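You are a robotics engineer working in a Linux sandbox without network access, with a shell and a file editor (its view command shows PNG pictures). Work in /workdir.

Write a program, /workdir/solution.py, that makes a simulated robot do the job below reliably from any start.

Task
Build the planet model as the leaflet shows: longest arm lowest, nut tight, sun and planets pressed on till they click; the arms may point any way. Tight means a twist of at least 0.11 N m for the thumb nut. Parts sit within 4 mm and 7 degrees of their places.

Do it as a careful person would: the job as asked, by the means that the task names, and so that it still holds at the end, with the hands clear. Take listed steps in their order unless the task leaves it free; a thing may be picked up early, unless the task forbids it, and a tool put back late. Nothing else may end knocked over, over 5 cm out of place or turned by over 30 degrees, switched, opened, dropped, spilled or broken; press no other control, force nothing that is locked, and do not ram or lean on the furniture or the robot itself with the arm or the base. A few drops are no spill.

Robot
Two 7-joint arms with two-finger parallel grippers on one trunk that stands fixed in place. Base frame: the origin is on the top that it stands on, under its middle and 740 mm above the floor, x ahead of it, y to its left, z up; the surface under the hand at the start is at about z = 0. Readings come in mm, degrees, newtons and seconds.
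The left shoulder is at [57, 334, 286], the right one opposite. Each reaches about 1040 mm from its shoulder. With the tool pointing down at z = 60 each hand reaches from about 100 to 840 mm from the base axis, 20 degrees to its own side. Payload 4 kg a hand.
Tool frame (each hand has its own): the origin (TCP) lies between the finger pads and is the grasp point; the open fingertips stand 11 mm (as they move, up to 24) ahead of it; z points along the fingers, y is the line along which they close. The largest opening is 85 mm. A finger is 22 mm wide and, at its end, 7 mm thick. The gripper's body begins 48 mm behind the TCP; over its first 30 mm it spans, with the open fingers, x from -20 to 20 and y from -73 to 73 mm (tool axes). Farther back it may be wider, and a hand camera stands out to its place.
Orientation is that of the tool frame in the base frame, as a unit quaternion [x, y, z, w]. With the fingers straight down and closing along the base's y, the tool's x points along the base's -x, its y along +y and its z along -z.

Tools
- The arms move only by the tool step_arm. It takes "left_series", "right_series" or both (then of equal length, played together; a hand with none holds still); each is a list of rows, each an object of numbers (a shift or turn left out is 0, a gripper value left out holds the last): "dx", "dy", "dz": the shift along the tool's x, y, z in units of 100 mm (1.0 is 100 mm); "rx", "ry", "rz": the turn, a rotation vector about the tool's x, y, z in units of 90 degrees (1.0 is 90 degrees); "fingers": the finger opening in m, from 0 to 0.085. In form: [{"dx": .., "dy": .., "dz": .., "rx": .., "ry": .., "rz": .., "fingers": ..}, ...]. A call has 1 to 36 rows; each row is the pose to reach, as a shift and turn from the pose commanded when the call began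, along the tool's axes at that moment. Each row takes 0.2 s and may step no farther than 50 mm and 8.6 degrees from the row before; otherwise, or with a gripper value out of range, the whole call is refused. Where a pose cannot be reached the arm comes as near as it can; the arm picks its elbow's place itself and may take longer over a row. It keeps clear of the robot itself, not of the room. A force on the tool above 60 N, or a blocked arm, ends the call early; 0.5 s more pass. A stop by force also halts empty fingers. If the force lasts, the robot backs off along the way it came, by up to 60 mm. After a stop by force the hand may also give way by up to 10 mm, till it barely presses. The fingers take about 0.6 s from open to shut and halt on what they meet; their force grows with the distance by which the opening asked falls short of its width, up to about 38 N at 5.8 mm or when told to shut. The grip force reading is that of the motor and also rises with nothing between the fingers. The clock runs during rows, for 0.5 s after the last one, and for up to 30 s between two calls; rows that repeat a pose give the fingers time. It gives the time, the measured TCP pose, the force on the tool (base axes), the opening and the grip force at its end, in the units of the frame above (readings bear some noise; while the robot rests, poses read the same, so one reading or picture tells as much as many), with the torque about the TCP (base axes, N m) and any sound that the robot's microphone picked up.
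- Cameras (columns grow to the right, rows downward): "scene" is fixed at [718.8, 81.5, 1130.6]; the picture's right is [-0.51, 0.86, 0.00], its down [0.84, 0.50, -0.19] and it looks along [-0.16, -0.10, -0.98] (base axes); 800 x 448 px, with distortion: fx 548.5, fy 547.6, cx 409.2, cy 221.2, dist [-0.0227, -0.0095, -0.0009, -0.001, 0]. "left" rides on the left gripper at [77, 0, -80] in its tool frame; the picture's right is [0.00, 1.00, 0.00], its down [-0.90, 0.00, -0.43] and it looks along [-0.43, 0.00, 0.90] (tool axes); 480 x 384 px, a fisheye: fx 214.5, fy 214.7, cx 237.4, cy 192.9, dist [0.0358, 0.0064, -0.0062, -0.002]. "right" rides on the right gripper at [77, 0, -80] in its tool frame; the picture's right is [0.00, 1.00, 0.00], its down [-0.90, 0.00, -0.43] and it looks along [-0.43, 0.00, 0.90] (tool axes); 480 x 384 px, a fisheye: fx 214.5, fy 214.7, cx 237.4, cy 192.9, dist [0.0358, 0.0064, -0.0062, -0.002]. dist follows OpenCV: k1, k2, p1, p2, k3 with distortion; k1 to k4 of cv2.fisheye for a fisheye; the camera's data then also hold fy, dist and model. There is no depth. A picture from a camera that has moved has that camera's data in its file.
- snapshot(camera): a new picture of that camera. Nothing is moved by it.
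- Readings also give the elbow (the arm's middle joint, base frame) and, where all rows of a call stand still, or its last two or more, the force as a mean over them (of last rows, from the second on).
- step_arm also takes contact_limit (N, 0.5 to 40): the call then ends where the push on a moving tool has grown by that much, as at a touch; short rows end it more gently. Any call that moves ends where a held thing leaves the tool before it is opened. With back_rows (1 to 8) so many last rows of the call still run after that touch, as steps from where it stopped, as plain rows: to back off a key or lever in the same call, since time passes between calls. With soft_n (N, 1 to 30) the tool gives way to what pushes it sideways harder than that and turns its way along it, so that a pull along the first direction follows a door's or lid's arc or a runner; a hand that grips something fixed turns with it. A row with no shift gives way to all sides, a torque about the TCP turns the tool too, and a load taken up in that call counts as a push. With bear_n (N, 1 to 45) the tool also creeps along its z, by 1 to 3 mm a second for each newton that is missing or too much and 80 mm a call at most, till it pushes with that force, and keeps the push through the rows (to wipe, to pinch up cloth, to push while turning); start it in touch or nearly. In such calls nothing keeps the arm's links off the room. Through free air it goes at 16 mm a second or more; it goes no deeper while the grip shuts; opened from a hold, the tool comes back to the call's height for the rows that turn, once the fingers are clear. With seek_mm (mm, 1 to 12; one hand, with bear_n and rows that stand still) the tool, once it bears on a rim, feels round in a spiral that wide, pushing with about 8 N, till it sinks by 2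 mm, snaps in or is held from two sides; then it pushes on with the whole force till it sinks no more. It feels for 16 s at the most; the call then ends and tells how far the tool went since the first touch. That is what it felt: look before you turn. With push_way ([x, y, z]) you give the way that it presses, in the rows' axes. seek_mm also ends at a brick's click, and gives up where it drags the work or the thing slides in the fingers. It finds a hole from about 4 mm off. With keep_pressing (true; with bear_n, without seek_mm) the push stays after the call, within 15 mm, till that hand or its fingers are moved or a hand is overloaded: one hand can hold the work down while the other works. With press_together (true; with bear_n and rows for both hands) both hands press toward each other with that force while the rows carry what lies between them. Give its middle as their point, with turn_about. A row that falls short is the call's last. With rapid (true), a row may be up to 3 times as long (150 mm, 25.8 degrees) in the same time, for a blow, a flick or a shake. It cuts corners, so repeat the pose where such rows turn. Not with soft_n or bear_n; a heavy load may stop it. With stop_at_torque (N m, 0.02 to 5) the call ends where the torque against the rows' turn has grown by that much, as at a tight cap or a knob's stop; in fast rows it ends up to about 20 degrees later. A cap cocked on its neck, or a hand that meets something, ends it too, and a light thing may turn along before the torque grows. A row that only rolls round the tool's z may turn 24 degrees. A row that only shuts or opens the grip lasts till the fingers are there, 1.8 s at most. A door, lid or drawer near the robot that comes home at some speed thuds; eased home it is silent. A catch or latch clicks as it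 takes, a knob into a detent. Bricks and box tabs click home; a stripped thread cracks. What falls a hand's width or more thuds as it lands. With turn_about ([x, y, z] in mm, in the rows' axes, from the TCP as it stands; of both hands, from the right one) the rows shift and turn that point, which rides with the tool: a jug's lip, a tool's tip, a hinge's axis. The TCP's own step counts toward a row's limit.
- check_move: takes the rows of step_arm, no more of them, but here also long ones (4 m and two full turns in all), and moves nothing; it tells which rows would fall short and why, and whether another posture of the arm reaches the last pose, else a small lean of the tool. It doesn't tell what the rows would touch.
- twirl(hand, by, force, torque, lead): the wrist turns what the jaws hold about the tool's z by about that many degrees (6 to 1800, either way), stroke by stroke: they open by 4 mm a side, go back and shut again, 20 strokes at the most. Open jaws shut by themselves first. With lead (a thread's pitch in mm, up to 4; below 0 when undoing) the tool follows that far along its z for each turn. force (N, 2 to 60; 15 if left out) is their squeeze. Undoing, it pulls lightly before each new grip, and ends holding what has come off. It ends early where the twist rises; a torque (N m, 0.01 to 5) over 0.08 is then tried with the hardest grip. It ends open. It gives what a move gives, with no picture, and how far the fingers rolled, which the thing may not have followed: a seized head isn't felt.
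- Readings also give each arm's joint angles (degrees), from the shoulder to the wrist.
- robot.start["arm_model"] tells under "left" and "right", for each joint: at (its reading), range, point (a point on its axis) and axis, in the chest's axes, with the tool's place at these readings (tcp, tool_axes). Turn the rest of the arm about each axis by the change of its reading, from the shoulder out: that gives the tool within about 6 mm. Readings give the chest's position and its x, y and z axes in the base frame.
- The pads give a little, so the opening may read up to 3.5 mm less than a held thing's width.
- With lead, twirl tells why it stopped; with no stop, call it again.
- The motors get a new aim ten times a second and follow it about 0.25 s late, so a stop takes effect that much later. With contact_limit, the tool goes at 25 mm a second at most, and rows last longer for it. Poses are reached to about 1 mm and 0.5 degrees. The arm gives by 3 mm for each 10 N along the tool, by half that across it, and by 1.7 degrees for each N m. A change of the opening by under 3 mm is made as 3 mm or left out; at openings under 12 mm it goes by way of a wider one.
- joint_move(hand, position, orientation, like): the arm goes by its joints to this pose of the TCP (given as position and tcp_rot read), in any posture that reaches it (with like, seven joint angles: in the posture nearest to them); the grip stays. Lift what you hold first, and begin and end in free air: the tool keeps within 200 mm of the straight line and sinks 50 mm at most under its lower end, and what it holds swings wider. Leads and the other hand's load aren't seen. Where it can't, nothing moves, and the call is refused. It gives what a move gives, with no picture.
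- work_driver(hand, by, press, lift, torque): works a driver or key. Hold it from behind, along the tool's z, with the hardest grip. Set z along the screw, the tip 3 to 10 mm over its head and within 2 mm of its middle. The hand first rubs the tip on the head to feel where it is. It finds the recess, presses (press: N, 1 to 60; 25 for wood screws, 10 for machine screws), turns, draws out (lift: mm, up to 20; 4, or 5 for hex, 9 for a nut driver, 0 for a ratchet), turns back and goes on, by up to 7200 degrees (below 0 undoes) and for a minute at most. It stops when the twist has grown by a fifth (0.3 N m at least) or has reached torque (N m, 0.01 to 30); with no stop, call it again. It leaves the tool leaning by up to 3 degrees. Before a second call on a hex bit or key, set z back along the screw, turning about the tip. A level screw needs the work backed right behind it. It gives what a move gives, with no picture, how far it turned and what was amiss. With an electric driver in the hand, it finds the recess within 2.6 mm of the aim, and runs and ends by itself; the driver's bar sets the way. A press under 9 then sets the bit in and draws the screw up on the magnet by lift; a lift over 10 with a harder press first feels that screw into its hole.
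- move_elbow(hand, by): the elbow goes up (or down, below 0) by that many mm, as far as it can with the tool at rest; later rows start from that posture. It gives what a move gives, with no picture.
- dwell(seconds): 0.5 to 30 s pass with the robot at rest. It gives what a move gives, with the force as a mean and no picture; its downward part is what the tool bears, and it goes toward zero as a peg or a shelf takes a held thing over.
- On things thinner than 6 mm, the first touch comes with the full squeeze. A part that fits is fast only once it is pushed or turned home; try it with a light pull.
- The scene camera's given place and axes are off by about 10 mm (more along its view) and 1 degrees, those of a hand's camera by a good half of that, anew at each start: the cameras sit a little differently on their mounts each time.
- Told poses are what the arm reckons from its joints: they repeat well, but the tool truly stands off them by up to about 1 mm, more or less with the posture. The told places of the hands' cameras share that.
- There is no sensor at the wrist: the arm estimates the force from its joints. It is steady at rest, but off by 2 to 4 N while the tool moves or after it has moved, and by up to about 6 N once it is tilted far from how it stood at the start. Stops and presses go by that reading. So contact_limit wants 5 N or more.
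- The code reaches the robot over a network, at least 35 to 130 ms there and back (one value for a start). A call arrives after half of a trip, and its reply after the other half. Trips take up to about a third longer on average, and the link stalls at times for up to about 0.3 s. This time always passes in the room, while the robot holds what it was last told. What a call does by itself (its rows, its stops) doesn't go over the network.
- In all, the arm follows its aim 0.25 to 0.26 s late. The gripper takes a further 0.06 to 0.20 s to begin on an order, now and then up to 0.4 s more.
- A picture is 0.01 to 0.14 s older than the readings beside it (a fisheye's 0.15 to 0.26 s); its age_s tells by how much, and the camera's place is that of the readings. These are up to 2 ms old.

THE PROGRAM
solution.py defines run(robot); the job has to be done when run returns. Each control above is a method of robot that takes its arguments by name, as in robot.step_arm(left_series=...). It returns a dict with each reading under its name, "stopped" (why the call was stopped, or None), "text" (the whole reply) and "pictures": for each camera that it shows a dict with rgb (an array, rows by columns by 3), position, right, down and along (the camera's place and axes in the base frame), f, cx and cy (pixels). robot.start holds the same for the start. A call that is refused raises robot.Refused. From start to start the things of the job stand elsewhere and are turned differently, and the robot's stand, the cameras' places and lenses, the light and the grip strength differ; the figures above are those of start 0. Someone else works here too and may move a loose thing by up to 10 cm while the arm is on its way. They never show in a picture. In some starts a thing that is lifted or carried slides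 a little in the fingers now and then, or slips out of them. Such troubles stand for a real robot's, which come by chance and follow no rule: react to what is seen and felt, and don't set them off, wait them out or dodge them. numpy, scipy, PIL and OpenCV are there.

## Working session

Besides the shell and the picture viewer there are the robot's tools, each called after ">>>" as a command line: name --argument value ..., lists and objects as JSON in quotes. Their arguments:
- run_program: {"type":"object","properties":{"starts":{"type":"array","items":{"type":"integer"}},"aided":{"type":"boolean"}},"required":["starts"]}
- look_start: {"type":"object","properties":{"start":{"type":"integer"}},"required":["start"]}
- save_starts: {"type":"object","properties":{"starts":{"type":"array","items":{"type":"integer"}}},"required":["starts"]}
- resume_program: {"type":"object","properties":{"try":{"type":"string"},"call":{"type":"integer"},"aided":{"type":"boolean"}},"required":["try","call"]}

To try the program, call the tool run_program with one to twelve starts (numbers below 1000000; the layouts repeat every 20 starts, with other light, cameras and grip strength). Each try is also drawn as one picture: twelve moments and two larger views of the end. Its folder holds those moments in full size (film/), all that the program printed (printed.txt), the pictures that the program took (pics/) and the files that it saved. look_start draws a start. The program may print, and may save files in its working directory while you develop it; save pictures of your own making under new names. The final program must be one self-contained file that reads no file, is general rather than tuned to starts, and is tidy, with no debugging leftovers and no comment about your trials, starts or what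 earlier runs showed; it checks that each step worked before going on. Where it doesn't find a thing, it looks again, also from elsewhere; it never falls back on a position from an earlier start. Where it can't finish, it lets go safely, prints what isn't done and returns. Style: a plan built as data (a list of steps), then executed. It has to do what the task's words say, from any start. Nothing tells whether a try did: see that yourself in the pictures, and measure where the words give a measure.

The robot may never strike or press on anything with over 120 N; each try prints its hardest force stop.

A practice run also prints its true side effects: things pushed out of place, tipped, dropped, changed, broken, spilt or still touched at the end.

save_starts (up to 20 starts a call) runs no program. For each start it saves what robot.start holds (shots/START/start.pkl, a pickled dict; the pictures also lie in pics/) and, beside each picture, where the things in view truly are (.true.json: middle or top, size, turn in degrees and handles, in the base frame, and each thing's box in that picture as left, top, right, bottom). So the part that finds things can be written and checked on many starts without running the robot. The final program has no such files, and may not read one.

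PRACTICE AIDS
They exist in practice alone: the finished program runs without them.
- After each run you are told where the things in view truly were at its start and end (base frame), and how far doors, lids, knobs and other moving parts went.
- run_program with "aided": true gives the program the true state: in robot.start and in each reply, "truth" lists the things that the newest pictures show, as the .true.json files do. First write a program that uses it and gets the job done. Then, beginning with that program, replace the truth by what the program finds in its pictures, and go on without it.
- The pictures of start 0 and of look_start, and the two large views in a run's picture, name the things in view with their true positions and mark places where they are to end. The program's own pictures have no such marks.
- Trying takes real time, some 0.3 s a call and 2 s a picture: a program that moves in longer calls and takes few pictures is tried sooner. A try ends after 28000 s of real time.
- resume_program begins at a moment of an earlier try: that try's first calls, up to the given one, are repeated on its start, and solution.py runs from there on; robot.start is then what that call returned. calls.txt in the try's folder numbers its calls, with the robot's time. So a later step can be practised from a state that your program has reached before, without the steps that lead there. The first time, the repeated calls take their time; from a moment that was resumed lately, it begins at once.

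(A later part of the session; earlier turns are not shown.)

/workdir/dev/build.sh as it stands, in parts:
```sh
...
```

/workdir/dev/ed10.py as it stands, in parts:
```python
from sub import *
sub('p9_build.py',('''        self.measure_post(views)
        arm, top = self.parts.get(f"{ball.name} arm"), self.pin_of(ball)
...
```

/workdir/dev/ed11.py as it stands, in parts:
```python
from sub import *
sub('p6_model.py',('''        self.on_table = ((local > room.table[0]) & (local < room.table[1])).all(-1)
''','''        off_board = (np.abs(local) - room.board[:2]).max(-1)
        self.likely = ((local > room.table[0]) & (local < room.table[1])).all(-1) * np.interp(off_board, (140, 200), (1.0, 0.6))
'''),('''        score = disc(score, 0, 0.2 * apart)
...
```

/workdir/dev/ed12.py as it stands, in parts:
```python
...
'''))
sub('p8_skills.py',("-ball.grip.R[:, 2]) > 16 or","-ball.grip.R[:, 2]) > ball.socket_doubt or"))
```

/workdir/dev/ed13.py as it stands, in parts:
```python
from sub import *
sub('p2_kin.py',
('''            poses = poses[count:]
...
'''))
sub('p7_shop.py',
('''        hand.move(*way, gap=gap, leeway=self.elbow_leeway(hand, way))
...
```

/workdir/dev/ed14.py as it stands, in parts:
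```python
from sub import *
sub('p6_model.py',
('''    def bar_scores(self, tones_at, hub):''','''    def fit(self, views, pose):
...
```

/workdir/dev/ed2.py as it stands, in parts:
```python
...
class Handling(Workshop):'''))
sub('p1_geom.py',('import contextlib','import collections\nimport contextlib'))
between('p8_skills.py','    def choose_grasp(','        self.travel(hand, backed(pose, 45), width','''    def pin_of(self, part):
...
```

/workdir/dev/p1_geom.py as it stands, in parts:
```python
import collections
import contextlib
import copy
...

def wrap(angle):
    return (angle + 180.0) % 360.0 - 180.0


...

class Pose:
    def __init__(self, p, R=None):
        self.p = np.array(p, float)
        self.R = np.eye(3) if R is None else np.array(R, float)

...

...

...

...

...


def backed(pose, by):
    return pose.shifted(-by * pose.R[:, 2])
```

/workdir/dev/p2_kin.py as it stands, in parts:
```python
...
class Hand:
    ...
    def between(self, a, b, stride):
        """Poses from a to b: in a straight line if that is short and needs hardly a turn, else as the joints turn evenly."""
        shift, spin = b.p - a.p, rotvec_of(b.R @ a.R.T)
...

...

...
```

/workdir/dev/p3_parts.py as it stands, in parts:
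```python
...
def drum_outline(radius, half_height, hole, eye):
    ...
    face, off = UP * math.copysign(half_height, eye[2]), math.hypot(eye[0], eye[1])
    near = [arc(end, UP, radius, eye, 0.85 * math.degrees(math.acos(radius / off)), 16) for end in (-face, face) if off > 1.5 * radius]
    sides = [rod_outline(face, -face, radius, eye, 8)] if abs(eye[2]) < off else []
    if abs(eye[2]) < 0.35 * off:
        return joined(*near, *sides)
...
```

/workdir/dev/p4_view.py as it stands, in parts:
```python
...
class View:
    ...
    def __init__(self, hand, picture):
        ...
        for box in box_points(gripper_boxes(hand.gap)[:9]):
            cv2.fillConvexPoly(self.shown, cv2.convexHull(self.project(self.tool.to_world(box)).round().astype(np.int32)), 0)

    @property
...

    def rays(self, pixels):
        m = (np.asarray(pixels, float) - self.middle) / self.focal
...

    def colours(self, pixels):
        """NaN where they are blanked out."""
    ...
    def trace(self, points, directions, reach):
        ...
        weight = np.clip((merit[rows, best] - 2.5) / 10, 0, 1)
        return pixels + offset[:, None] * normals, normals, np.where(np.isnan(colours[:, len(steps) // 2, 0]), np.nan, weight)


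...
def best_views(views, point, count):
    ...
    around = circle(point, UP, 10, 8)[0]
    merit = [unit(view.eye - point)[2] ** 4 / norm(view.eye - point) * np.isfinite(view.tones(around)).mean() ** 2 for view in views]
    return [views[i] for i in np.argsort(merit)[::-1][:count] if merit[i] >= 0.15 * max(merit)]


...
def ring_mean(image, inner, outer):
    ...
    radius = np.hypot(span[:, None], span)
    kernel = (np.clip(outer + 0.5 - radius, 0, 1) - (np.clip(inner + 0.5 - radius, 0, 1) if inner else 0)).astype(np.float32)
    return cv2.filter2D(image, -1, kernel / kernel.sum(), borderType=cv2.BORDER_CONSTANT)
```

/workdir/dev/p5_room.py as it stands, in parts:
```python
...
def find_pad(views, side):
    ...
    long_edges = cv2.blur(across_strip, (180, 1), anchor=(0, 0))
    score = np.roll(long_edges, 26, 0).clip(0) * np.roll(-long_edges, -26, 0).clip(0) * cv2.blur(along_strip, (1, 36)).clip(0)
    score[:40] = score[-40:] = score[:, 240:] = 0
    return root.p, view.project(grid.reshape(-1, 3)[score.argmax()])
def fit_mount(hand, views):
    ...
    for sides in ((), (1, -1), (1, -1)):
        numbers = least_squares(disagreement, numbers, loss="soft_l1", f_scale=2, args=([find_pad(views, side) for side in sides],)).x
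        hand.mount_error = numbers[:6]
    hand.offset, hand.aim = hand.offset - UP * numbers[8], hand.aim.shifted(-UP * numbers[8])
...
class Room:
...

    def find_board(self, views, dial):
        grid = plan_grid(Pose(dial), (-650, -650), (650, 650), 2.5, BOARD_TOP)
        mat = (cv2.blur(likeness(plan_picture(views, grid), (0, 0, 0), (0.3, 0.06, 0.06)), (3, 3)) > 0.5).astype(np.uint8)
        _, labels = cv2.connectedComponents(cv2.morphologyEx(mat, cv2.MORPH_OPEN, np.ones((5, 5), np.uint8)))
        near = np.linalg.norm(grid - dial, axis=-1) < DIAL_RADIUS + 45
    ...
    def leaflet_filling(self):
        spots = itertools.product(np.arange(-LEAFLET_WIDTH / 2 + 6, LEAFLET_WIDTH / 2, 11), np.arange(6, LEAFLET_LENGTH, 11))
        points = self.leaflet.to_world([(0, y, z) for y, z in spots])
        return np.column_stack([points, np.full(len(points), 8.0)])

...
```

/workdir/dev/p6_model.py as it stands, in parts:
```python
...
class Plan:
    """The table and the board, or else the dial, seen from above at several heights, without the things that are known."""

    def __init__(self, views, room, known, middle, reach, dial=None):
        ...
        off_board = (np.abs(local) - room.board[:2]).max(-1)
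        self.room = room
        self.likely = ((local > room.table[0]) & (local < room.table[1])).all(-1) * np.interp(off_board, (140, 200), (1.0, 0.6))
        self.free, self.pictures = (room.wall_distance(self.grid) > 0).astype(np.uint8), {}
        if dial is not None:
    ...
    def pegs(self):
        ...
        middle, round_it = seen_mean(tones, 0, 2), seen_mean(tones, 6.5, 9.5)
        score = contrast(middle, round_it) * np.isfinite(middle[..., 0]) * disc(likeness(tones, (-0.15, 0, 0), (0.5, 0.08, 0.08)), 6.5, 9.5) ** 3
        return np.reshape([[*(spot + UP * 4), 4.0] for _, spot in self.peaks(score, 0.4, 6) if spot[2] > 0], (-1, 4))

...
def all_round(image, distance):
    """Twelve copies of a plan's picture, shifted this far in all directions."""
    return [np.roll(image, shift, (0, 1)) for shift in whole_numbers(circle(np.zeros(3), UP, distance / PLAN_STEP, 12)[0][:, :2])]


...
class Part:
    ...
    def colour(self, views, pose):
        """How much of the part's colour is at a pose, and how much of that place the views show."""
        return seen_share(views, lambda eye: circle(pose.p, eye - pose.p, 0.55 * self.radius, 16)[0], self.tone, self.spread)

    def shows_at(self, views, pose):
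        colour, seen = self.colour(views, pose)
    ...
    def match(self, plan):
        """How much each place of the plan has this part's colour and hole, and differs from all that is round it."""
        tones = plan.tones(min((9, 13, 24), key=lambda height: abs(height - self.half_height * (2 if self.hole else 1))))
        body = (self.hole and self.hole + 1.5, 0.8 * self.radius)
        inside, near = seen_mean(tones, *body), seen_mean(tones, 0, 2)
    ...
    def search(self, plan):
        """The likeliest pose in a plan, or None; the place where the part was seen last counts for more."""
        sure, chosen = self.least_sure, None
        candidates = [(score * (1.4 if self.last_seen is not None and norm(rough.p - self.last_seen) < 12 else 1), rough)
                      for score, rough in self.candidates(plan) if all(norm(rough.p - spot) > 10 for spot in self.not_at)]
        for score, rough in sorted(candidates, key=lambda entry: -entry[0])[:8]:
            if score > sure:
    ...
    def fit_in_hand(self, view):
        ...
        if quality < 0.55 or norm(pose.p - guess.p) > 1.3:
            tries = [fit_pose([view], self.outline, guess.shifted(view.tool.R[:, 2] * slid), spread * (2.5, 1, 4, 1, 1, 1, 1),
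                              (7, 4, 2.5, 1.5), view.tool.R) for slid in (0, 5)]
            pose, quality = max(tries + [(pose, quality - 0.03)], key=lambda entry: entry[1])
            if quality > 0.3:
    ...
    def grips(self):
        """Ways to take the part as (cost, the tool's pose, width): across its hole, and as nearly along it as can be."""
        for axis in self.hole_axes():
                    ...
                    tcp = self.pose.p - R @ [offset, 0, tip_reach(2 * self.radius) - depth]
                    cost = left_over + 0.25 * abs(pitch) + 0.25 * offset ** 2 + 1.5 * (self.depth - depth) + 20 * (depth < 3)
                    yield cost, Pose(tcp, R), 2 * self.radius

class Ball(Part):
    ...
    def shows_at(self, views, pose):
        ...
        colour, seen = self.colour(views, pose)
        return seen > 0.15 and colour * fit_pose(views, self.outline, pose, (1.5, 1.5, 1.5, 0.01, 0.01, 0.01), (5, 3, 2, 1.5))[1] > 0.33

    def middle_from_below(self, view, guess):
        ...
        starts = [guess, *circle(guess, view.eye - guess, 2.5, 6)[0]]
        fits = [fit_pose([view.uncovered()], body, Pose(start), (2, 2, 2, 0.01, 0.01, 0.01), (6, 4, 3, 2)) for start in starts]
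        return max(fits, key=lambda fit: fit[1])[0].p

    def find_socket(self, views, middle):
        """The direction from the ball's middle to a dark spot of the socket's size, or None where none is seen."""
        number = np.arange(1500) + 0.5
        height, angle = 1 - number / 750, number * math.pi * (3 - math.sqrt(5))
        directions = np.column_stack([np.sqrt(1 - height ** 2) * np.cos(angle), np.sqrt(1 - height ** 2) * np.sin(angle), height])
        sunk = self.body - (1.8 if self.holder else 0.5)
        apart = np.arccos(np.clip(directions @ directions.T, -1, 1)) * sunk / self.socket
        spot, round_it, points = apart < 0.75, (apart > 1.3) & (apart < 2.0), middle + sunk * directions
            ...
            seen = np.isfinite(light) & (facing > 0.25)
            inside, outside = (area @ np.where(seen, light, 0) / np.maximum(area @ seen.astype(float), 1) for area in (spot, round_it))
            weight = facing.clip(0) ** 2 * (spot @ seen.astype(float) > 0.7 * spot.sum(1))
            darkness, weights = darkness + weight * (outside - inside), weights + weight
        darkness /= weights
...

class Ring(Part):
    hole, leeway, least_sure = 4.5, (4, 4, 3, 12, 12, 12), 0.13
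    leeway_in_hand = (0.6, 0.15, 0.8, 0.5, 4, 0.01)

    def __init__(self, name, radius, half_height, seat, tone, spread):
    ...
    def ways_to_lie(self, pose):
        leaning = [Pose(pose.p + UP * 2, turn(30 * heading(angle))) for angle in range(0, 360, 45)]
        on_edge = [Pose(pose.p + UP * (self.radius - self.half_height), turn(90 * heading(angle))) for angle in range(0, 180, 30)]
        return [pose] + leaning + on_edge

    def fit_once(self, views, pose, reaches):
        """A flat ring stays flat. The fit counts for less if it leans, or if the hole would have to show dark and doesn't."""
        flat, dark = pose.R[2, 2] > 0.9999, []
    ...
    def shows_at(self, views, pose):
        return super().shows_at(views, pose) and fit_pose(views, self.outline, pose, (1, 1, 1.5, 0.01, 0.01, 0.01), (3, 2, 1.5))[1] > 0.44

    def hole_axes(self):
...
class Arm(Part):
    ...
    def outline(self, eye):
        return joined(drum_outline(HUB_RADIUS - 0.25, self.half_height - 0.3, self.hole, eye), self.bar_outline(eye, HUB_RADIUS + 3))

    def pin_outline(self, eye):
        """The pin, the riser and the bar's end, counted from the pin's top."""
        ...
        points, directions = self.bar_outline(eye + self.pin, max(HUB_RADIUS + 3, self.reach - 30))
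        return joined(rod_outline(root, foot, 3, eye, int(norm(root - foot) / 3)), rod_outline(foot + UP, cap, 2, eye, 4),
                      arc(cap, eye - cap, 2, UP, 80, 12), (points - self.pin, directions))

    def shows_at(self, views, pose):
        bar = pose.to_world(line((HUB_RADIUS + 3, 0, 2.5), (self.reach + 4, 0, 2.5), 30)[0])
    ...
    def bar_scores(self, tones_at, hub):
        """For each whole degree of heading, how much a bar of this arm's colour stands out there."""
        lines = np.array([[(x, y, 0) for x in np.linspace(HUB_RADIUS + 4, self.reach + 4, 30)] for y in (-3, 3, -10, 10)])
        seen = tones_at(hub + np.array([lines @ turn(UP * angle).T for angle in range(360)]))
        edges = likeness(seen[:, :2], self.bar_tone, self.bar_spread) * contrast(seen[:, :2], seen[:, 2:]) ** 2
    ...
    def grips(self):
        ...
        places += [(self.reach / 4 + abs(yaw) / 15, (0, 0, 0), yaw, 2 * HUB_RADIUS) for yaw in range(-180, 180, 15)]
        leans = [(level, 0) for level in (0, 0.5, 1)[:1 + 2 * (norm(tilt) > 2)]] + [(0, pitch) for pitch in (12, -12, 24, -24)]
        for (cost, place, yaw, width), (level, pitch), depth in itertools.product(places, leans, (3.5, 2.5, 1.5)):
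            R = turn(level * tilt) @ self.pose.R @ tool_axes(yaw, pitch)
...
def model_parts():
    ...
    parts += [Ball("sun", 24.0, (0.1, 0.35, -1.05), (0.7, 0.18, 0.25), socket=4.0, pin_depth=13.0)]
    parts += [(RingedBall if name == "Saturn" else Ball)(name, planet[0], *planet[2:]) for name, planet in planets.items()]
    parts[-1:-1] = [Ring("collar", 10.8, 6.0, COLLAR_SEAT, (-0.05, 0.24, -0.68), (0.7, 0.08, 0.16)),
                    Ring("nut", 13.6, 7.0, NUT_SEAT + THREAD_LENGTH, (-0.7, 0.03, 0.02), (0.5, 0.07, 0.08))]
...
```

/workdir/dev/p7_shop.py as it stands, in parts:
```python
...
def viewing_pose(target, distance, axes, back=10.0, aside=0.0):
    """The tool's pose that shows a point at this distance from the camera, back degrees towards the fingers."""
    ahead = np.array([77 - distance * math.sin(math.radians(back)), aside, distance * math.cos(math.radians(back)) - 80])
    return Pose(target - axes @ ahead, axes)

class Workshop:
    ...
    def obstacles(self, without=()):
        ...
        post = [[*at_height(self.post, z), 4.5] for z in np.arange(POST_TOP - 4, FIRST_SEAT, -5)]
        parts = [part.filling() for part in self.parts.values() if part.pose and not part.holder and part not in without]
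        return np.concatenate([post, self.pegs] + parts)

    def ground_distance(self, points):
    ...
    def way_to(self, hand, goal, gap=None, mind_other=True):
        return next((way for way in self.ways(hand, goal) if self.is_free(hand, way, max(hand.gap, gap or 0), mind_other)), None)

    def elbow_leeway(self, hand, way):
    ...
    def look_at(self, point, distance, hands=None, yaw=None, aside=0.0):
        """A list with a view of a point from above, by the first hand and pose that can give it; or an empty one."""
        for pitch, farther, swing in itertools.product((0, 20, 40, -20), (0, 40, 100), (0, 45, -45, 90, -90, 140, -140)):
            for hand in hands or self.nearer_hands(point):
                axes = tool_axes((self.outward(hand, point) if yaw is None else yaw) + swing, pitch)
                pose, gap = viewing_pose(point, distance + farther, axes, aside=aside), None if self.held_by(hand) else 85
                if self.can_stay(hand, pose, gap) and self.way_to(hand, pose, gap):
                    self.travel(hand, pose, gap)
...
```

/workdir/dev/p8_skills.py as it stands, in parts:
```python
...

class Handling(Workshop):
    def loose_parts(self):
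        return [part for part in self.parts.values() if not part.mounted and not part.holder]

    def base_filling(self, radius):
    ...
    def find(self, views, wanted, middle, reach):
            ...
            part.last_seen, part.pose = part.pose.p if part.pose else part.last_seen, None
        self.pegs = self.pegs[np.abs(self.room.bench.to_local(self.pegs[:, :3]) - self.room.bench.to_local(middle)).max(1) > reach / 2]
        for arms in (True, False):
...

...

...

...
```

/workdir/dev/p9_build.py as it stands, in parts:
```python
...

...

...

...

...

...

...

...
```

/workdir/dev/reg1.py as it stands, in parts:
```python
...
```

```bash
cd /workdir/dev; cat > ed15.py <<'E'
from sub import *
sub('p1_geom.py',
('import collections\n','''"""Builds the planet model: eight arms (longest lowest), collar, thumb nut, the planets and the sun.

All is found with the hands' cameras. They are calibrated on the base's dial; parts are told by their colour in a
plan view and measured by fitting their outlines. PLAN, at the end, lists the steps. Each step looks or feels whether
it worked and raises Trouble if not; it is then begun anew from what is seen.
"""

import collections
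'''),
('class Pose:\n','class Pose:\n    """A frame: its origin p and its axes R."""\n\n'),
('def backed(pose, by):\n','def backed(pose, by):\n    """A tool\'s pose, drawn back along its fingers."""\n'))
sub('p2_kin.py',
('"""Poses from a to b: in a straight line if that is short and needs hardly a turn, else as the joints turn evenly."""',
 '"""Poses from a to b: straight if that is short and needs hardly a turn, else as the joints turn evenly."""'))
sub('p3_parts.py',
('''    near = [arc(end, UP, radius, eye, 0.85 * math.degrees(math.acos(radius / off)), 16) for end in (-face, face) if off > 1.5 * radius]
''','''    near = [arc(end, UP, radius, eye, 0.85 * math.degrees(math.acos(radius / off)), 16)
            for end in (-face, face) if off > 1.5 * radius]
'''))
sub('p4_view.py',
('''            cv2.fillConvexPoly(self.shown, cv2.convexHull(self.project(self.tool.to_world(box)).round().astype(np.int32)), 0)
''','''            corners = self.project(self.tool.to_world(box)).round().astype(np.int32)
            cv2.fillConvexPoly(self.shown, cv2.convexHull(corners), 0)
'''),
('''        return pixels + offset[:, None] * normals, normals, np.where(np.isnan(colours[:, len(steps) // 2, 0]), np.nan, weight)
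''','''        hidden = np.isnan(colours[:, len(steps) // 2, 0])
        return pixels + offset[:, None] * normals, normals, np.where(hidden, np.nan, weight)
'''),
('''    merit = [unit(view.eye - point)[2] ** 4 / norm(view.eye - point) * np.isfinite(view.tones(around)).mean() ** 2 for view in views]
''','''    merit = [unit(view.eye - point)[2] ** 4 / norm(view.eye - point) * np.isfinite(view.tones(around)).mean() ** 2
             for view in views]
'''),
('''    kernel = (np.clip(outer + 0.5 - radius, 0, 1) - (np.clip(inner + 0.5 - radius, 0, 1) if inner else 0)).astype(np.float32)
''','''    hole = np.clip(inner + 0.5 - radius, 0, 1) if inner else 0
    kernel = (np.clip(outer + 0.5 - radius, 0, 1) - hole).astype(np.float32)
'''))
between('p4_view.py','    def rays(self, pixels):','    def colours(','')
sub('p5_room.py',
('''    score = np.roll(long_edges, 26, 0).clip(0) * np.roll(-long_edges, -26, 0).clip(0) * cv2.blur(along_strip, (1, 36)).clip(0)
''','''    both_edges = np.roll(long_edges, 26, 0).clip(0) * np.roll(-long_edges, -26, 0).clip(0)
    score = both_edges * cv2.blur(along_strip, (1, 36)).clip(0)
'''),
('''        numbers = least_squares(disagreement, numbers, loss="soft_l1", f_scale=2, args=([find_pad(views, side) for side in sides],)).x
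''','''        pads_seen = [find_pad(views, side) for side in sides]
        numbers = least_squares(disagreement, numbers, loss="soft_l1", f_scale=2, args=(pads_seen,)).x
'''),
('''    def find_board(self, views, dial):
''','''    def find_board(self, views, dial):
        """The rectangle round the stretch of mat that touches the dial."""
'''),
('''        mat = (cv2.blur(likeness(plan_picture(views, grid), (0, 0, 0), (0.3, 0.06, 0.06)), (3, 3)) > 0.5).astype(np.uint8)
''','''        like_mat = likeness(plan_picture(views, grid), (0, 0, 0), (0.3, 0.06, 0.06))
        mat = (cv2.blur(like_mat, (3, 3)) > 0.5).astype(np.uint8)
'''),
('''        spots = itertools.product(np.arange(-LEAFLET_WIDTH / 2 + 6, LEAFLET_WIDTH / 2, 11), np.arange(6, LEAFLET_LENGTH, 11))
''','''        spots = itertools.product(np.arange(-LEAFLET_WIDTH / 2 + 6, LEAFLET_WIDTH / 2, 11),
                                  np.arange(6, LEAFLET_LENGTH, 11))
'''))
sub('p6_model.py',
('"""The table and the board, or else the dial, seen from above at several heights, without the things that are known."""',
 '"""The table and the board, or else the dial, seen from above at several heights, without the known things."""'),
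('''        self.room = room
        self.likely = ((local > room.table[0]) & (local < room.table[1])).all(-1) * np.interp(off_board, (140, 200), (1.0, 0.6))
''','''        on_table = ((local > room.table[0]) & (local < room.table[1])).all(-1)
        self.room, self.likely = room, on_table * np.interp(off_board, (140, 200), (1.0, 0.6))
'''),
('''        score = contrast(middle, round_it) * np.isfinite(middle[..., 0]) * disc(likeness(tones, (-0.15, 0, 0), (0.5, 0.08, 0.08)), 6.5, 9.5) ** 3
''','''        on_mat = disc(likeness(tones, (-0.15, 0, 0), (0.5, 0.08, 0.08)), 6.5, 9.5)
        score = contrast(middle, round_it) * np.isfinite(middle[..., 0]) * on_mat ** 3
'''),
('''    return [np.roll(image, shift, (0, 1)) for shift in whole_numbers(circle(np.zeros(3), UP, distance / PLAN_STEP, 12)[0][:, :2])]
''','''    shifts = whole_numbers(circle(np.zeros(3), UP, distance / PLAN_STEP, 12)[0][:, :2])
    return [np.roll(image, shift, (0, 1)) for shift in shifts]
'''),
('''        return seen_share(views, lambda eye: circle(pose.p, eye - pose.p, 0.55 * self.radius, 16)[0], self.tone, self.spread)
''','''        return seen_share(views, lambda eye: circle(pose.p, eye - pose.p, 0.55 * self.radius, 16)[0],
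                          self.tone, self.spread)
'''),
('''        tones = plan.tones(min((9, 13, 24), key=lambda height: abs(height - self.half_height * (2 if self.hole else 1))))
''','''        rim_height = self.half_height * (2 if self.hole else 1)
        tones = plan.tones(min((9, 13, 24), key=lambda height: abs(height - rim_height)))
'''),
('''        sure, chosen = self.least_sure, None
        candidates = [(score * (1.4 if self.last_seen is not None and norm(rough.p - self.last_seen) < 12 else 1), rough)
                      for score, rough in self.candidates(plan) if all(norm(rough.p - spot) > 10 for spot in self.not_at)]
''','''        sure, chosen, last = self.least_sure, None, self.last_seen
        candidates = [(score * (1.4 if last is not None and norm(rough.p - last) < 12 else 1), rough)
                      for score, rough in self.candidates(plan)
                      if all(norm(rough.p - spot) > 10 for spot in self.not_at)]
'''),
('''            tries = [fit_pose([view], self.outline, guess.shifted(view.tool.R[:, 2] * slid), spread * (2.5, 1, 4, 1, 1, 1, 1),
                              (7, 4, 2.5, 1.5), view.tool.R) for slid in (0, 5)]
''','''            tries = [fit_pose([view], self.outline, guess.shifted(view.tool.R[:, 2] * slid),
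                              spread * (2.5, 1, 4, 1, 1, 1, 1), (7, 4, 2.5, 1.5), view.tool.R) for slid in (0, 5)]
'''),
('"""Ways to take the part as (cost, the tool\'s pose, width): across its hole, and as nearly along it as can be."""',
 '"""Ways to take the part as (cost, the tool\'s pose, width), the fingers as nearly along its hole as can be."""'),
('''                    cost = left_over + 0.25 * abs(pitch) + 0.25 * offset ** 2 + 1.5 * (self.depth - depth) + 20 * (depth < 3)
''','''                    cost = (left_over + 0.25 * abs(pitch) + 0.25 * offset ** 2
                            + 1.5 * (self.depth - depth) + 20 * (depth < 3))
'''),
('''        return seen > 0.15 and colour * fit_pose(views, self.outline, pose, (1.5, 1.5, 1.5, 0.01, 0.01, 0.01), (5, 3, 2, 1.5))[1] > 0.33
''','''        leeway = (1.5, 1.5, 1.5, 0.01, 0.01, 0.01)
        return seen > 0.15 and colour * fit_pose(views, self.outline, pose, leeway, (5, 3, 2, 1.5))[1] > 0.33
'''),
('''        fits = [fit_pose([view.uncovered()], body, Pose(start), (2, 2, 2, 0.01, 0.01, 0.01), (6, 4, 3, 2)) for start in starts]
''','''        fits = [fit_pose([view.uncovered()], body, Pose(start), (2, 2, 2, 0.01, 0.01, 0.01), (6, 4, 3, 2))
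                for start in starts]
'''),
('''        number = np.arange(1500) + 0.5
        height, angle = 1 - number / 750, number * math.pi * (3 - math.sqrt(5))
        directions = np.column_stack([np.sqrt(1 - height ** 2) * np.cos(angle), np.sqrt(1 - height ** 2) * np.sin(angle), height])
        sunk = self.body - (1.8 if self.holder else 0.5)
''','''        directions, sunk = all_directions(1500), self.body - (1.8 if self.holder else 0.5)
'''),
('''            inside, outside = (area @ np.where(seen, light, 0) / np.maximum(area @ seen.astype(float), 1) for area in (spot, round_it))
''','''            inside, outside = (area @ np.where(seen, light, 0) / np.maximum(area @ seen.astype(float), 1)
                               for area in (spot, round_it))
'''),
('''class Ring(Part):
''','''class Ring(Part):
    """The collar or the nut; either way up will do."""

'''),
('''        on_edge = [Pose(pose.p + UP * (self.radius - self.half_height), turn(90 * heading(angle))) for angle in range(0, 180, 30)]
''','''        on_edge = [Pose(pose.p + UP * (self.radius - self.half_height), turn(90 * heading(angle)))
                   for angle in range(0, 180, 30)]
'''),
('"""A flat ring stays flat. The fit counts for less if it leans, or if the hole would have to show dark and doesn\'t."""',
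 '"""A flat ring stays flat. The fit counts for less if it leans, or if the hole does not show dark."""'),
('''        return super().shows_at(views, pose) and fit_pose(views, self.outline, pose, (1, 1, 1.5, 0.01, 0.01, 0.01), (3, 2, 1.5))[1] > 0.44
''','''        leeway = (1, 1, 1.5, 0.01, 0.01, 0.01)
        return super().shows_at(views, pose) and fit_pose(views, self.outline, pose, leeway, (3, 2, 1.5))[1] > 0.44
'''),
('''        return joined(drum_outline(HUB_RADIUS - 0.25, self.half_height - 0.3, self.hole, eye), self.bar_outline(eye, HUB_RADIUS + 3))
''','''        return joined(drum_outline(HUB_RADIUS - 0.25, self.half_height - 0.3, self.hole, eye),
                      self.bar_outline(eye, HUB_RADIUS + 3))
'''),
('''        return joined(rod_outline(root, foot, 3, eye, int(norm(root - foot) / 3)), rod_outline(foot + UP, cap, 2, eye, 4),
                      arc(cap, eye - cap, 2, UP, 80, 12), (points - self.pin, directions))
''','''        return joined(rod_outline(root, foot, 3, eye, int(norm(root - foot) / 3)),
                      rod_outline(foot + UP, cap, 2, eye, 4), arc(cap, eye - cap, 2, UP, 80, 12),
                      (points - self.pin, directions))
'''),
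('''        lines = np.array([[(x, y, 0) for x in np.linspace(HUB_RADIUS + 4, self.reach + 4, 30)] for y in (-3, 3, -10, 10)])
''','''        along = np.linspace(HUB_RADIUS + 4, self.reach + 4, 30)
        lines = np.array([[(x, y, 0) for x in along] for y in (-3, 3, -10, 10)])
'''),
('''        leans = [(level, 0) for level in (0, 0.5, 1)[:1 + 2 * (norm(tilt) > 2)]] + [(0, pitch) for pitch in (12, -12, 24, -24)]
''','''        leans = [(level, 0) for level in ((0, 0.5, 1) if norm(tilt) > 2 else (0,))]
        leans += [(0, pitch) for pitch in (12, -12, 24, -24)]
'''),
('''    parts += [(RingedBall if name == "Saturn" else Ball)(name, planet[0], *planet[2:]) for name, planet in planets.items()]
''','''    parts += [(RingedBall if name == "Saturn" else Ball)(name, radius, tone, spread)
              for name, (radius, _, tone, spread) in planets.items()]
'''))
sub('p1_geom.py',
('''def wrap(angle):''','''def all_directions(count):
    """Unit vectors that are spread evenly over the sphere."""
    number = np.arange(count) + 0.5
    height, angle = 1 - number / (count / 2), number * math.pi * (3 - math.sqrt(5))
    radius = np.sqrt(1 - height ** 2)
    return np.column_stack([radius * np.cos(angle), radius * np.sin(angle), height])


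def wrap(angle):'''))
sub('p7_shop.py',
('''    ahead = np.array([77 - distance * math.sin(math.radians(back)), aside, distance * math.cos(math.radians(back)) - 80])
''','''    angle = math.radians(back)
    ahead = np.array([77 - distance * math.sin(angle), aside, distance * math.cos(angle) - 80])
'''),
('''        parts = [part.filling() for part in self.parts.values() if part.pose and not part.holder and part not in without]
''','''        parts = [part.filling() for part in self.parts.values()
                 if part.pose and not part.holder and part not in without]
'''),
('''        return next((way for way in self.ways(hand, goal) if self.is_free(hand, way, max(hand.gap, gap or 0), mind_other)), None)
''','''        widest = max(hand.gap, gap or 0)
        return next((way for way in self.ways(hand, goal) if self.is_free(hand, way, widest, mind_other)), None)
'''),
('''        for pitch, farther, swing in itertools.product((0, 20, 40, -20), (0, 40, 100), (0, 45, -45, 90, -90, 140, -140)):
''','''        swings = (0, 45, -45, 90, -90, 140, -140)
        for pitch, farther, swing in itertools.product((0, 20, 40, -20), (0, 40, 100), swings):
'''),
('''                pose, gap = viewing_pose(point, distance + farther, axes, aside=aside), None if self.held_by(hand) else 85
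''','''                pose = viewing_pose(point, distance + farther, axes, aside=aside)
                gap = None if self.held_by(hand) else 85
'''))
sub('p8_skills.py',
('''class Handling(Workshop):
''','''class Handling(Workshop):
    """What the hands do with loose parts."""

'''),
('''        self.pegs = self.pegs[np.abs(self.room.bench.to_local(self.pegs[:, :3]) - self.room.bench.to_local(middle)).max(1) > reach / 2]
''','''        bench = self.room.bench
        self.pegs = self.pegs[np.abs(bench.to_local(self.pegs[:, :3]) - bench.to_local(middle)).max(1) > reach / 2]
'''),
('''            plan = Plan(views, self.room, np.concatenate([self.obstacles(), self.base_filling(DIAL_RADIUS)]), middle, reach)
''','''            known = np.concatenate([self.obstacles(), self.base_filling(DIAL_RADIUS)])
            plan = Plan(views, self.room, known, middle, reach)
'''),
('''        moved = [other for other in self.loose_parts()
                 if other is part or not other.pose or norm(other.pose.p - middle) < reach and self.is_gone(views, other)]
''','''        moved = [other for other in self.loose_parts() if other is part or not other.pose
                 or norm(other.pose.p - middle) < reach and self.is_gone(views, other)]
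'''),
('''            views = [view for aside in (-70, 70) for view in self.look_at(at_height(part.last_seen, 0), 300, aside=aside)]
''','''            below = at_height(part.last_seen, 0)
            views = [view for aside in (-70, 70) for view in self.look_at(below, 300, aside=aside)]
'''),
('''                views += [view for angle in range(distance, distance + 360, 90) for view in self.look_at(self.post + 70 * heading(angle), distance)]
''','''                views += [view for angle in range(distance, distance + 360, 90)
                          for view in self.look_at(self.post + 70 * heading(angle), distance)]
'''),
('''            views = [view for aside in (-50, 50) for view in self.look_at(before.p, 165, hands, yaw, aside) or self.look_at(before.p, 165)]
''','''            views = [view for aside in (-50, 50)
                     for view in self.look_at(before.p, 165, hands, yaw, aside) or self.look_at(before.p, 165)]
'''),
('''            cost += 25 * sum(turned(pose.R, poor.R) < 25 and norm((pose.p - poor.p)[:2]) < 12 for poor in part.poor_grips)
''','''            cost += 25 * sum(turned(pose.R, poor.R) < 25 and norm((pose.p - poor.p)[:2]) < 12
                             for poor in part.poor_grips)
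'''),
('''            tight = pose.shifted(UP * 3 * rough)
            if cost >= best or min(self.gripper_room(tight, width, others), self.gripper_room(tight, width + OPENING, everything)) < 0:
                continue
            cost += 3 * max(0, 6 - self.gripper_room(pose.shifted(UP * 6), width + OPENING, others))
            for hand in self.hands:
                total = cost + handicap[hand] + (turned(pose.R, hand.pose.R) if norm(hand.pose.p - pose.p) < 200 else 180) / 30
''','''            tight, gap = pose.shifted(UP * 3 * rough), width + OPENING
            if (cost >= best or self.gripper_room(tight, width, others) < 0
                    or self.gripper_room(tight, gap, everything) < 0):
                continue
            cost += 3 * max(0, 6 - self.gripper_room(pose.shifted(UP * 6), gap, others))
            for hand in self.hands:
                to_turn = turned(pose.R, hand.pose.R) if norm(hand.pose.p - pose.p) < 200 else 180
                total = cost + handicap[hand] + to_turn / 30
'''),
('''                    if slack > 2 and total < best and min(self.gripper_room(backed(pose, by), width + OPENING, everything) for by in (15, 30, 45)) > 0:
''','''                    if (slack > 2 and total < best
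                            and min(self.gripper_room(backed(pose, by), gap, everything) for by in (15, 30, 45)) > 0):
'''),
('''    def pick(self, part):
''','''    def pick(self, part):
        """Take a loose part and lift it; a last look from above it tells whether it is still there."""
'''),
('''            looking, axes = frame @ Pose((0, side * 60, 0), tool_axes(side * 90, 90)), frame.R @ tool_axes(-side * 90, 80)
''','''            looking = frame @ Pose((0, side * 60, 0), tool_axes(side * 90, 90))
            axes, nearby = frame.R @ tool_axes(-side * 90, 80), backed(looking, 110)
'''),
('''                    for hand, pose, gap in ((holder, showing, None), (viewer, looking, 85), (viewer, backed(looking, 110), 85)))
                    and self.way_to(holder, showing) and self.way_to(viewer, backed(looking, 110), 85, False)):
''','''                    for hand, pose, gap in ((holder, showing, None), (viewer, looking, 85), (viewer, nearby, 85)))
                    and self.way_to(holder, showing) and self.way_to(viewer, nearby, 85, False)):
'''),
('''            ball.grip, ball.stood_upright = Pose(ball.grip.p, turn_onto(UP, unit(at_height(axis + [1e-3, 0, 0], max(axis[2], 0.0))))), False
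''','''            hidden = unit(at_height(axis + [1e-3, 0, 0], max(axis[2], 0.0)))
            ball.grip, ball.stood_upright = Pose(ball.grip.p, turn_onto(UP, hidden)), False
'''),
('''            lowest_part, lowest_finger = (balls[:, 2] - balls[:, 3]).min(), (box_points(gripper_boxes(part.width + 4)) @ R.T)[..., 2].min()
''','''            lowest_part = (balls[:, 2] - balls[:, 3]).min()
            lowest_finger = (box_points(gripper_boxes(part.width + 4)) @ R.T)[..., 2].min()
'''),
('''        spots = plan_grid(self.room.bench, 35 - self.room.board[:2], self.room.board[:2] - 35, 35, BOARD_TOP).reshape(-1, 3)
        obstacles = self.obstacles()
''','''        inner, obstacles = self.room.board[:2] - 35, self.obstacles()
        spots = plan_grid(self.room.bench, -inner, inner, 35, BOARD_TOP).reshape(-1, 3)
'''),
('''        roomy = np.minimum.reduce([apart.min(1) * 3, apart[:, obstacles[:, 2] > 20].min(1), self.room.wall_distance(spots) - 40,
''','''        roomy = np.minimum.reduce([apart.min(1) * 3, apart[:, obstacles[:, 2] > 20].min(1),
                                   self.room.wall_distance(spots) - 40,
'''),
('''        awkward = sum((np.abs(np.linalg.norm(spots - either.links.column, axis=1) - 510) - 130).clip(0) for either in self.hands)
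''','''        awkward = sum((np.abs(np.linalg.norm(spots - either.links.column, axis=1) - 510) - 130).clip(0)
                      for either in self.hands)
'''),
('''                    and self.can_stay(hand, pose.shifted(UP * 30), room=15) and self.way_to(hand, pose.shifted(UP * 15))):
''','''                    and self.can_stay(hand, pose.shifted(UP * 30), room=15)
                    and self.way_to(hand, pose.shifted(UP * 15))):
'''))
sub('p9_build.py',
('''class Builder(Handling):
''','''class Builder(Handling):
    """The steps of the plan, and what they do at the model itself."""

'''),
('''        views = [view.without(np.concatenate([self.obstacles()] + [part.filling(view.tool @ part.grip) for part in self.held_by(view.hand)]))
                 for view in views]
''','''        loads = [[part.filling(view.tool @ part.grip) for part in self.held_by(view.hand)] for view in views]
        views = [view.without(np.concatenate([self.obstacles()] + load)) for view, load in zip(views, loads)]
'''),
('"""For each way round, the least turn (if any) that takes an arm out of a grasp\'s way, as the pushing finger\'s poses."""',
 '"""For each way round, the least turn (if any) that takes an arm out of a grasp\'s way, as a finger\'s poses."""'),
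('''            frame = self.place_of(arm, angle)
            return Pose(at_height(frame.to_world([arm.reach, -sense * (girth + 7 + away), 0]), height + tip_reach(0)), tool_axes(angle + yaw))
''','''            behind = self.place_of(arm, angle).to_world([arm.reach, -sense * (girth + 7 + away), 0])
            return Pose(at_height(behind, height + tip_reach(0)), tool_axes(angle + yaw))
'''),
('''                        if (all(self.gripper_room(pose, 0, others) > 0 and self.arm_room(hand, pose) > 4 for pose in poses)
''','''                        if (all(self.gripper_room(pose, 0, others) > 0 for pose in poses)
                                and all(self.arm_room(hand, pose) > 4 for pose in poses)
'''),
('''        return min(self.gripper_room(backed(grasp.pose, by), grasp.width + OPENING, balls) for by in (8, 25, 45, 90)) > 2.5
''','''        poses = [backed(grasp.pose, by) for by in (8, 25, 45, 90)]
        return min(self.gripper_room(pose, grasp.width + OPENING, balls) for pose in poses) > 2.5
'''),
('''        arms = sorted(self.mounted_arms(), key=lambda arm: np.linalg.norm(self.overhang(arm)[:, :2] - part.pose.p[:2], axis=1).min())
''','''        arms = sorted(self.mounted_arms(),
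                      key=lambda arm: np.linalg.norm(self.overhang(arm)[:, :2] - part.pose.p[:2], axis=1).min())
'''),
('''                goals.append((min(*clear, 65) + sum(np.minimum(clear, 90)) / 10 + 4 * min(better, 15) + 8 * (worse > 8), goal))
''','''                merit = min(*clear, 65) + sum(np.minimum(clear, 90)) / 10 + 4 * min(better, 15) + 8 * (worse > 8)
                goals.append((merit, goal))
'''),
('''            above = [other.filling() for other in self.parts.values() if other.mounted and other.pose.p[2] > part.pose.p[2] + 5]
            if views and part.shows_at([view.without(np.concatenate(above + [np.zeros((1, 4))])) for view in views], part.pose):
''','''            above = np.concatenate([other.filling() for other in self.parts.values()
                                    if other.mounted and other.pose.p[2] > part.pose.p[2] + 5] + [np.zeros((1, 4))])
            if views and part.shows_at([view.without(above) for view in views], part.pose):
'''),
('''        if not part.pose and not part.holder and part.last_seen is not None and norm((part.last_seen - self.pin_of(part))[:2]) < 80:
''','''        lost = not part.pose and not part.holder and part.last_seen is not None
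        if lost and norm((part.last_seen - self.pin_of(part))[:2]) < 80:
'''),
('''    def tighten(self, nut):
''','''    def tighten(self, nut):
        """Twirl the nut down till the twist is reached and a further try hardly turns it."""
'''),
('''        seen, quality = fit_pose(views, arm.pin_outline, Pose(top, arm.pose.R), (play, 3, 0.3, 0.5, 0.5, 1), (8, 5, 3, 1.5), arm.pose.R)
''','''        seen, quality = fit_pose(views, arm.pin_outline, Pose(top, arm.pose.R), (play, 3, 0.3, 0.5, 0.5, 1),
                                 (8, 5, 3, 1.5), arm.pose.R)
'''),
('''        beside = [over.shifted(at_height(over.R @ [-40, side * 55, 0], height)) for height in (0, 20, 40) for side in (1, -1)]
''','''        beside = [over.shifted(at_height(over.R @ [-40, side * 55, 0], height))
                  for height in (0, 20, 40) for side in (1, -1)]
'''),
('"""Lower a held ball from just above its pin, feeling round if need be; tells whether the pin went into the socket."""',
 '"""Lower a held ball from just above its pin, feeling round if need be; tells whether the pin went in."""'),
('''        for swing, lean, hand in itertools.product((0, 30, -30, 60, -60, 90, -90), (-20, 20, -30, 30), self.nearer_hands(self.post - ball.pose.p)):
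''','''        hands = self.nearer_hands(self.post - ball.pose.p)
        for swing, lean, hand in itertools.product((0, 30, -30, 60, -60, 90, -90), (-20, 20, -30, 30), hands):
'''),
('''            if self.gripper_room(pose, 8, beside) > 0 and all(self.can_stay(hand, backed(pose, by), 8 + OPENING, 0) for by in (0, 20, 45)):
''','''            if (self.gripper_room(pose, 8, beside) > 0
                    and all(self.can_stay(hand, backed(pose, by), 8 + OPENING, 0) for by in (0, 20, 45))):
'''),
('''    def holding_post(self, hand, pose):
''','''    def holding_post(self, hand, pose):
        """For a while, grip the post above the nut, so that the base cannot tip."""
'''),
('''            self.push(ball, min(self.hands, key=lambda hand: (not self.pressing_pose(hand, ball), norm(hand.pose.p - ball.pose.p))))
''','''            hands = sorted(self.hands, key=lambda hand: norm(hand.pose.p - ball.pose.p))
            self.push(ball, next((hand for hand in hands if self.pressing_pose(hand, ball)), hands[0]))
'''))
E
python3 ed15.py && for f in p[0-9]*_*.py; do awk 'length>120{print FILENAME":"NR": "$0}' $f; done
export OMP_NUM_THREADS=1; python3 reg1.py 0 13 25 34 > /tmp/r1_new.txt 2>&1 & python3 reg2.py > /tmp/r2_new.txt 2>&1; wait; diff /tmp/r2_old.txt /tmp/r2_new.txt; diff <(sed 's/cpu[0-9]*//' /tmp/r1_old.txt) <(sed 's/cpu[0-9]*//' /tmp/r1_new.txt); echo compared
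```

```text
compared
```

```bash
cd /workdir/dev; cat p[0-9]*_*.py > /tmp/clean.py; python3 - <<'E'
import ast,re,collections
s=open('/tmp/clean.py').read();t=ast.parse(s)
defs=[]
for n in ast.walk(t):
    if isinstance(n,(ast.FunctionDef,ast.ClassDef)): defs.append(n.name)
    if isinstance(n,ast.Name) and isinstance(n.ctx,ast.Store): defs.append(n.id)
    if isinstance(n,ast.Attribute) and isinstance(n.ctx,ast.Store): defs.append(n.attr)
    if isinstance(n,ast.alias): defs.append(n.name)
loads=collections.Counter([n.id for n in ast.walk(t) if isinstance(n,ast.Name) and isinstance(n.ctx,ast.Load)]+[n.attr for n in ast.walk(t) if isinstance(n,ast.Attribute) and isinstance(n.ctx,ast.Load)])
print('unused',sorted({d for d in defs if not loads[d]}))
for f in ast.walk(t):
    if isinstance(f,ast.FunctionDef):
        st={n.id for n in ast.walk(f) if isinstance(n,ast.Name) and isinstance(n.ctx,ast.Store)}|{a.arg for a in f.args.args}
        ld={n.id for n in ast.walk(f) if isinstance(n,ast.Name) and isinstance(n.ctx,ast.Load)}
        u=st-ld-{'_','self'}
        if u: print(f.name,u)
L=s.split('\n')
for i,l in enumerate(L):
    if re.match(r'(def |class |# -----|@)',l) and not (L[i-1]=='' and (L[i-2]=='' or L[i-2].startswith('# ---')) or L[i-1].startswith('@')): print(i+1,l[:70])
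    if l!=l.rstrip(): print('trail',i+1)
print(len(L))
E
```

```text
unused ['_', '__matmul__', 'numpy', 'run']
333 # ---------------------------------------------------------------- the
408 # ---------------------------------------------------------------- pic
591 # ---------------------------------------------------------------- the
750 # ---------------------------------------------------------------- the
1159 # ---------------------------------------------------------------- mov
1365 # ---------------------------------------------------------------- fin
1671 # ---------------------------------------------------------------- bui
2163
```

```bash
cd /workdir/dev; for f in p[3-9]_*.py; do sed -i '1i\\' $f; done; cat p[0-9]*_*.py > /tmp/clean.py; grep -n -B3 '^# -----' /tmp/clean.py | cut -c1-60 | head -60; ./build.sh e0.py; cp ../solution.py old/solution_037.py
```

```text
25-    """A step did not work out; the message says what was
26-
27-
28:# -------------------------------------------------------
--
136-    return pose.shifted(-by * pose.R[:, 2])
137-
138-
139:# ------------------------------------------------------
--
331-                self.aim = self.pose
332-
333-
334:# ------------------------------------------------------
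--
361-    return np.linalg.norm(np.maximum(outside, 0), axis=-
362-
363-
364:# ------------------------------------------------------
--
407-    return joined(circle(face, UP, radius), circle(face,
408-
409-
410:# ------------------------------------------------------
--
591-    return cv2.filter2D(image, -1, kernel / kernel.sum()
592-
593-
594:# ------------------------------------------------------
--
751-                                  np.maximum(column, poi
752-
753-
754:# ------------------------------------------------------
--
1161-    return {part.name: part for part in parts}
1162-
1163-
1164:# -----------------------------------------------------
--
1368-        return [view for point in points[::1 if hand.si
1369-
1370-
1371:# -----------------------------------------------------
--
1675-        self.let_go(part, (hand.pose @ part.grip).shift
1676-
1677-
1678:# -----------------------------------------------------
--
2136-        print(f"  {trouble}")
2137-
2138-
2139:# -----------------------------------------------------
```

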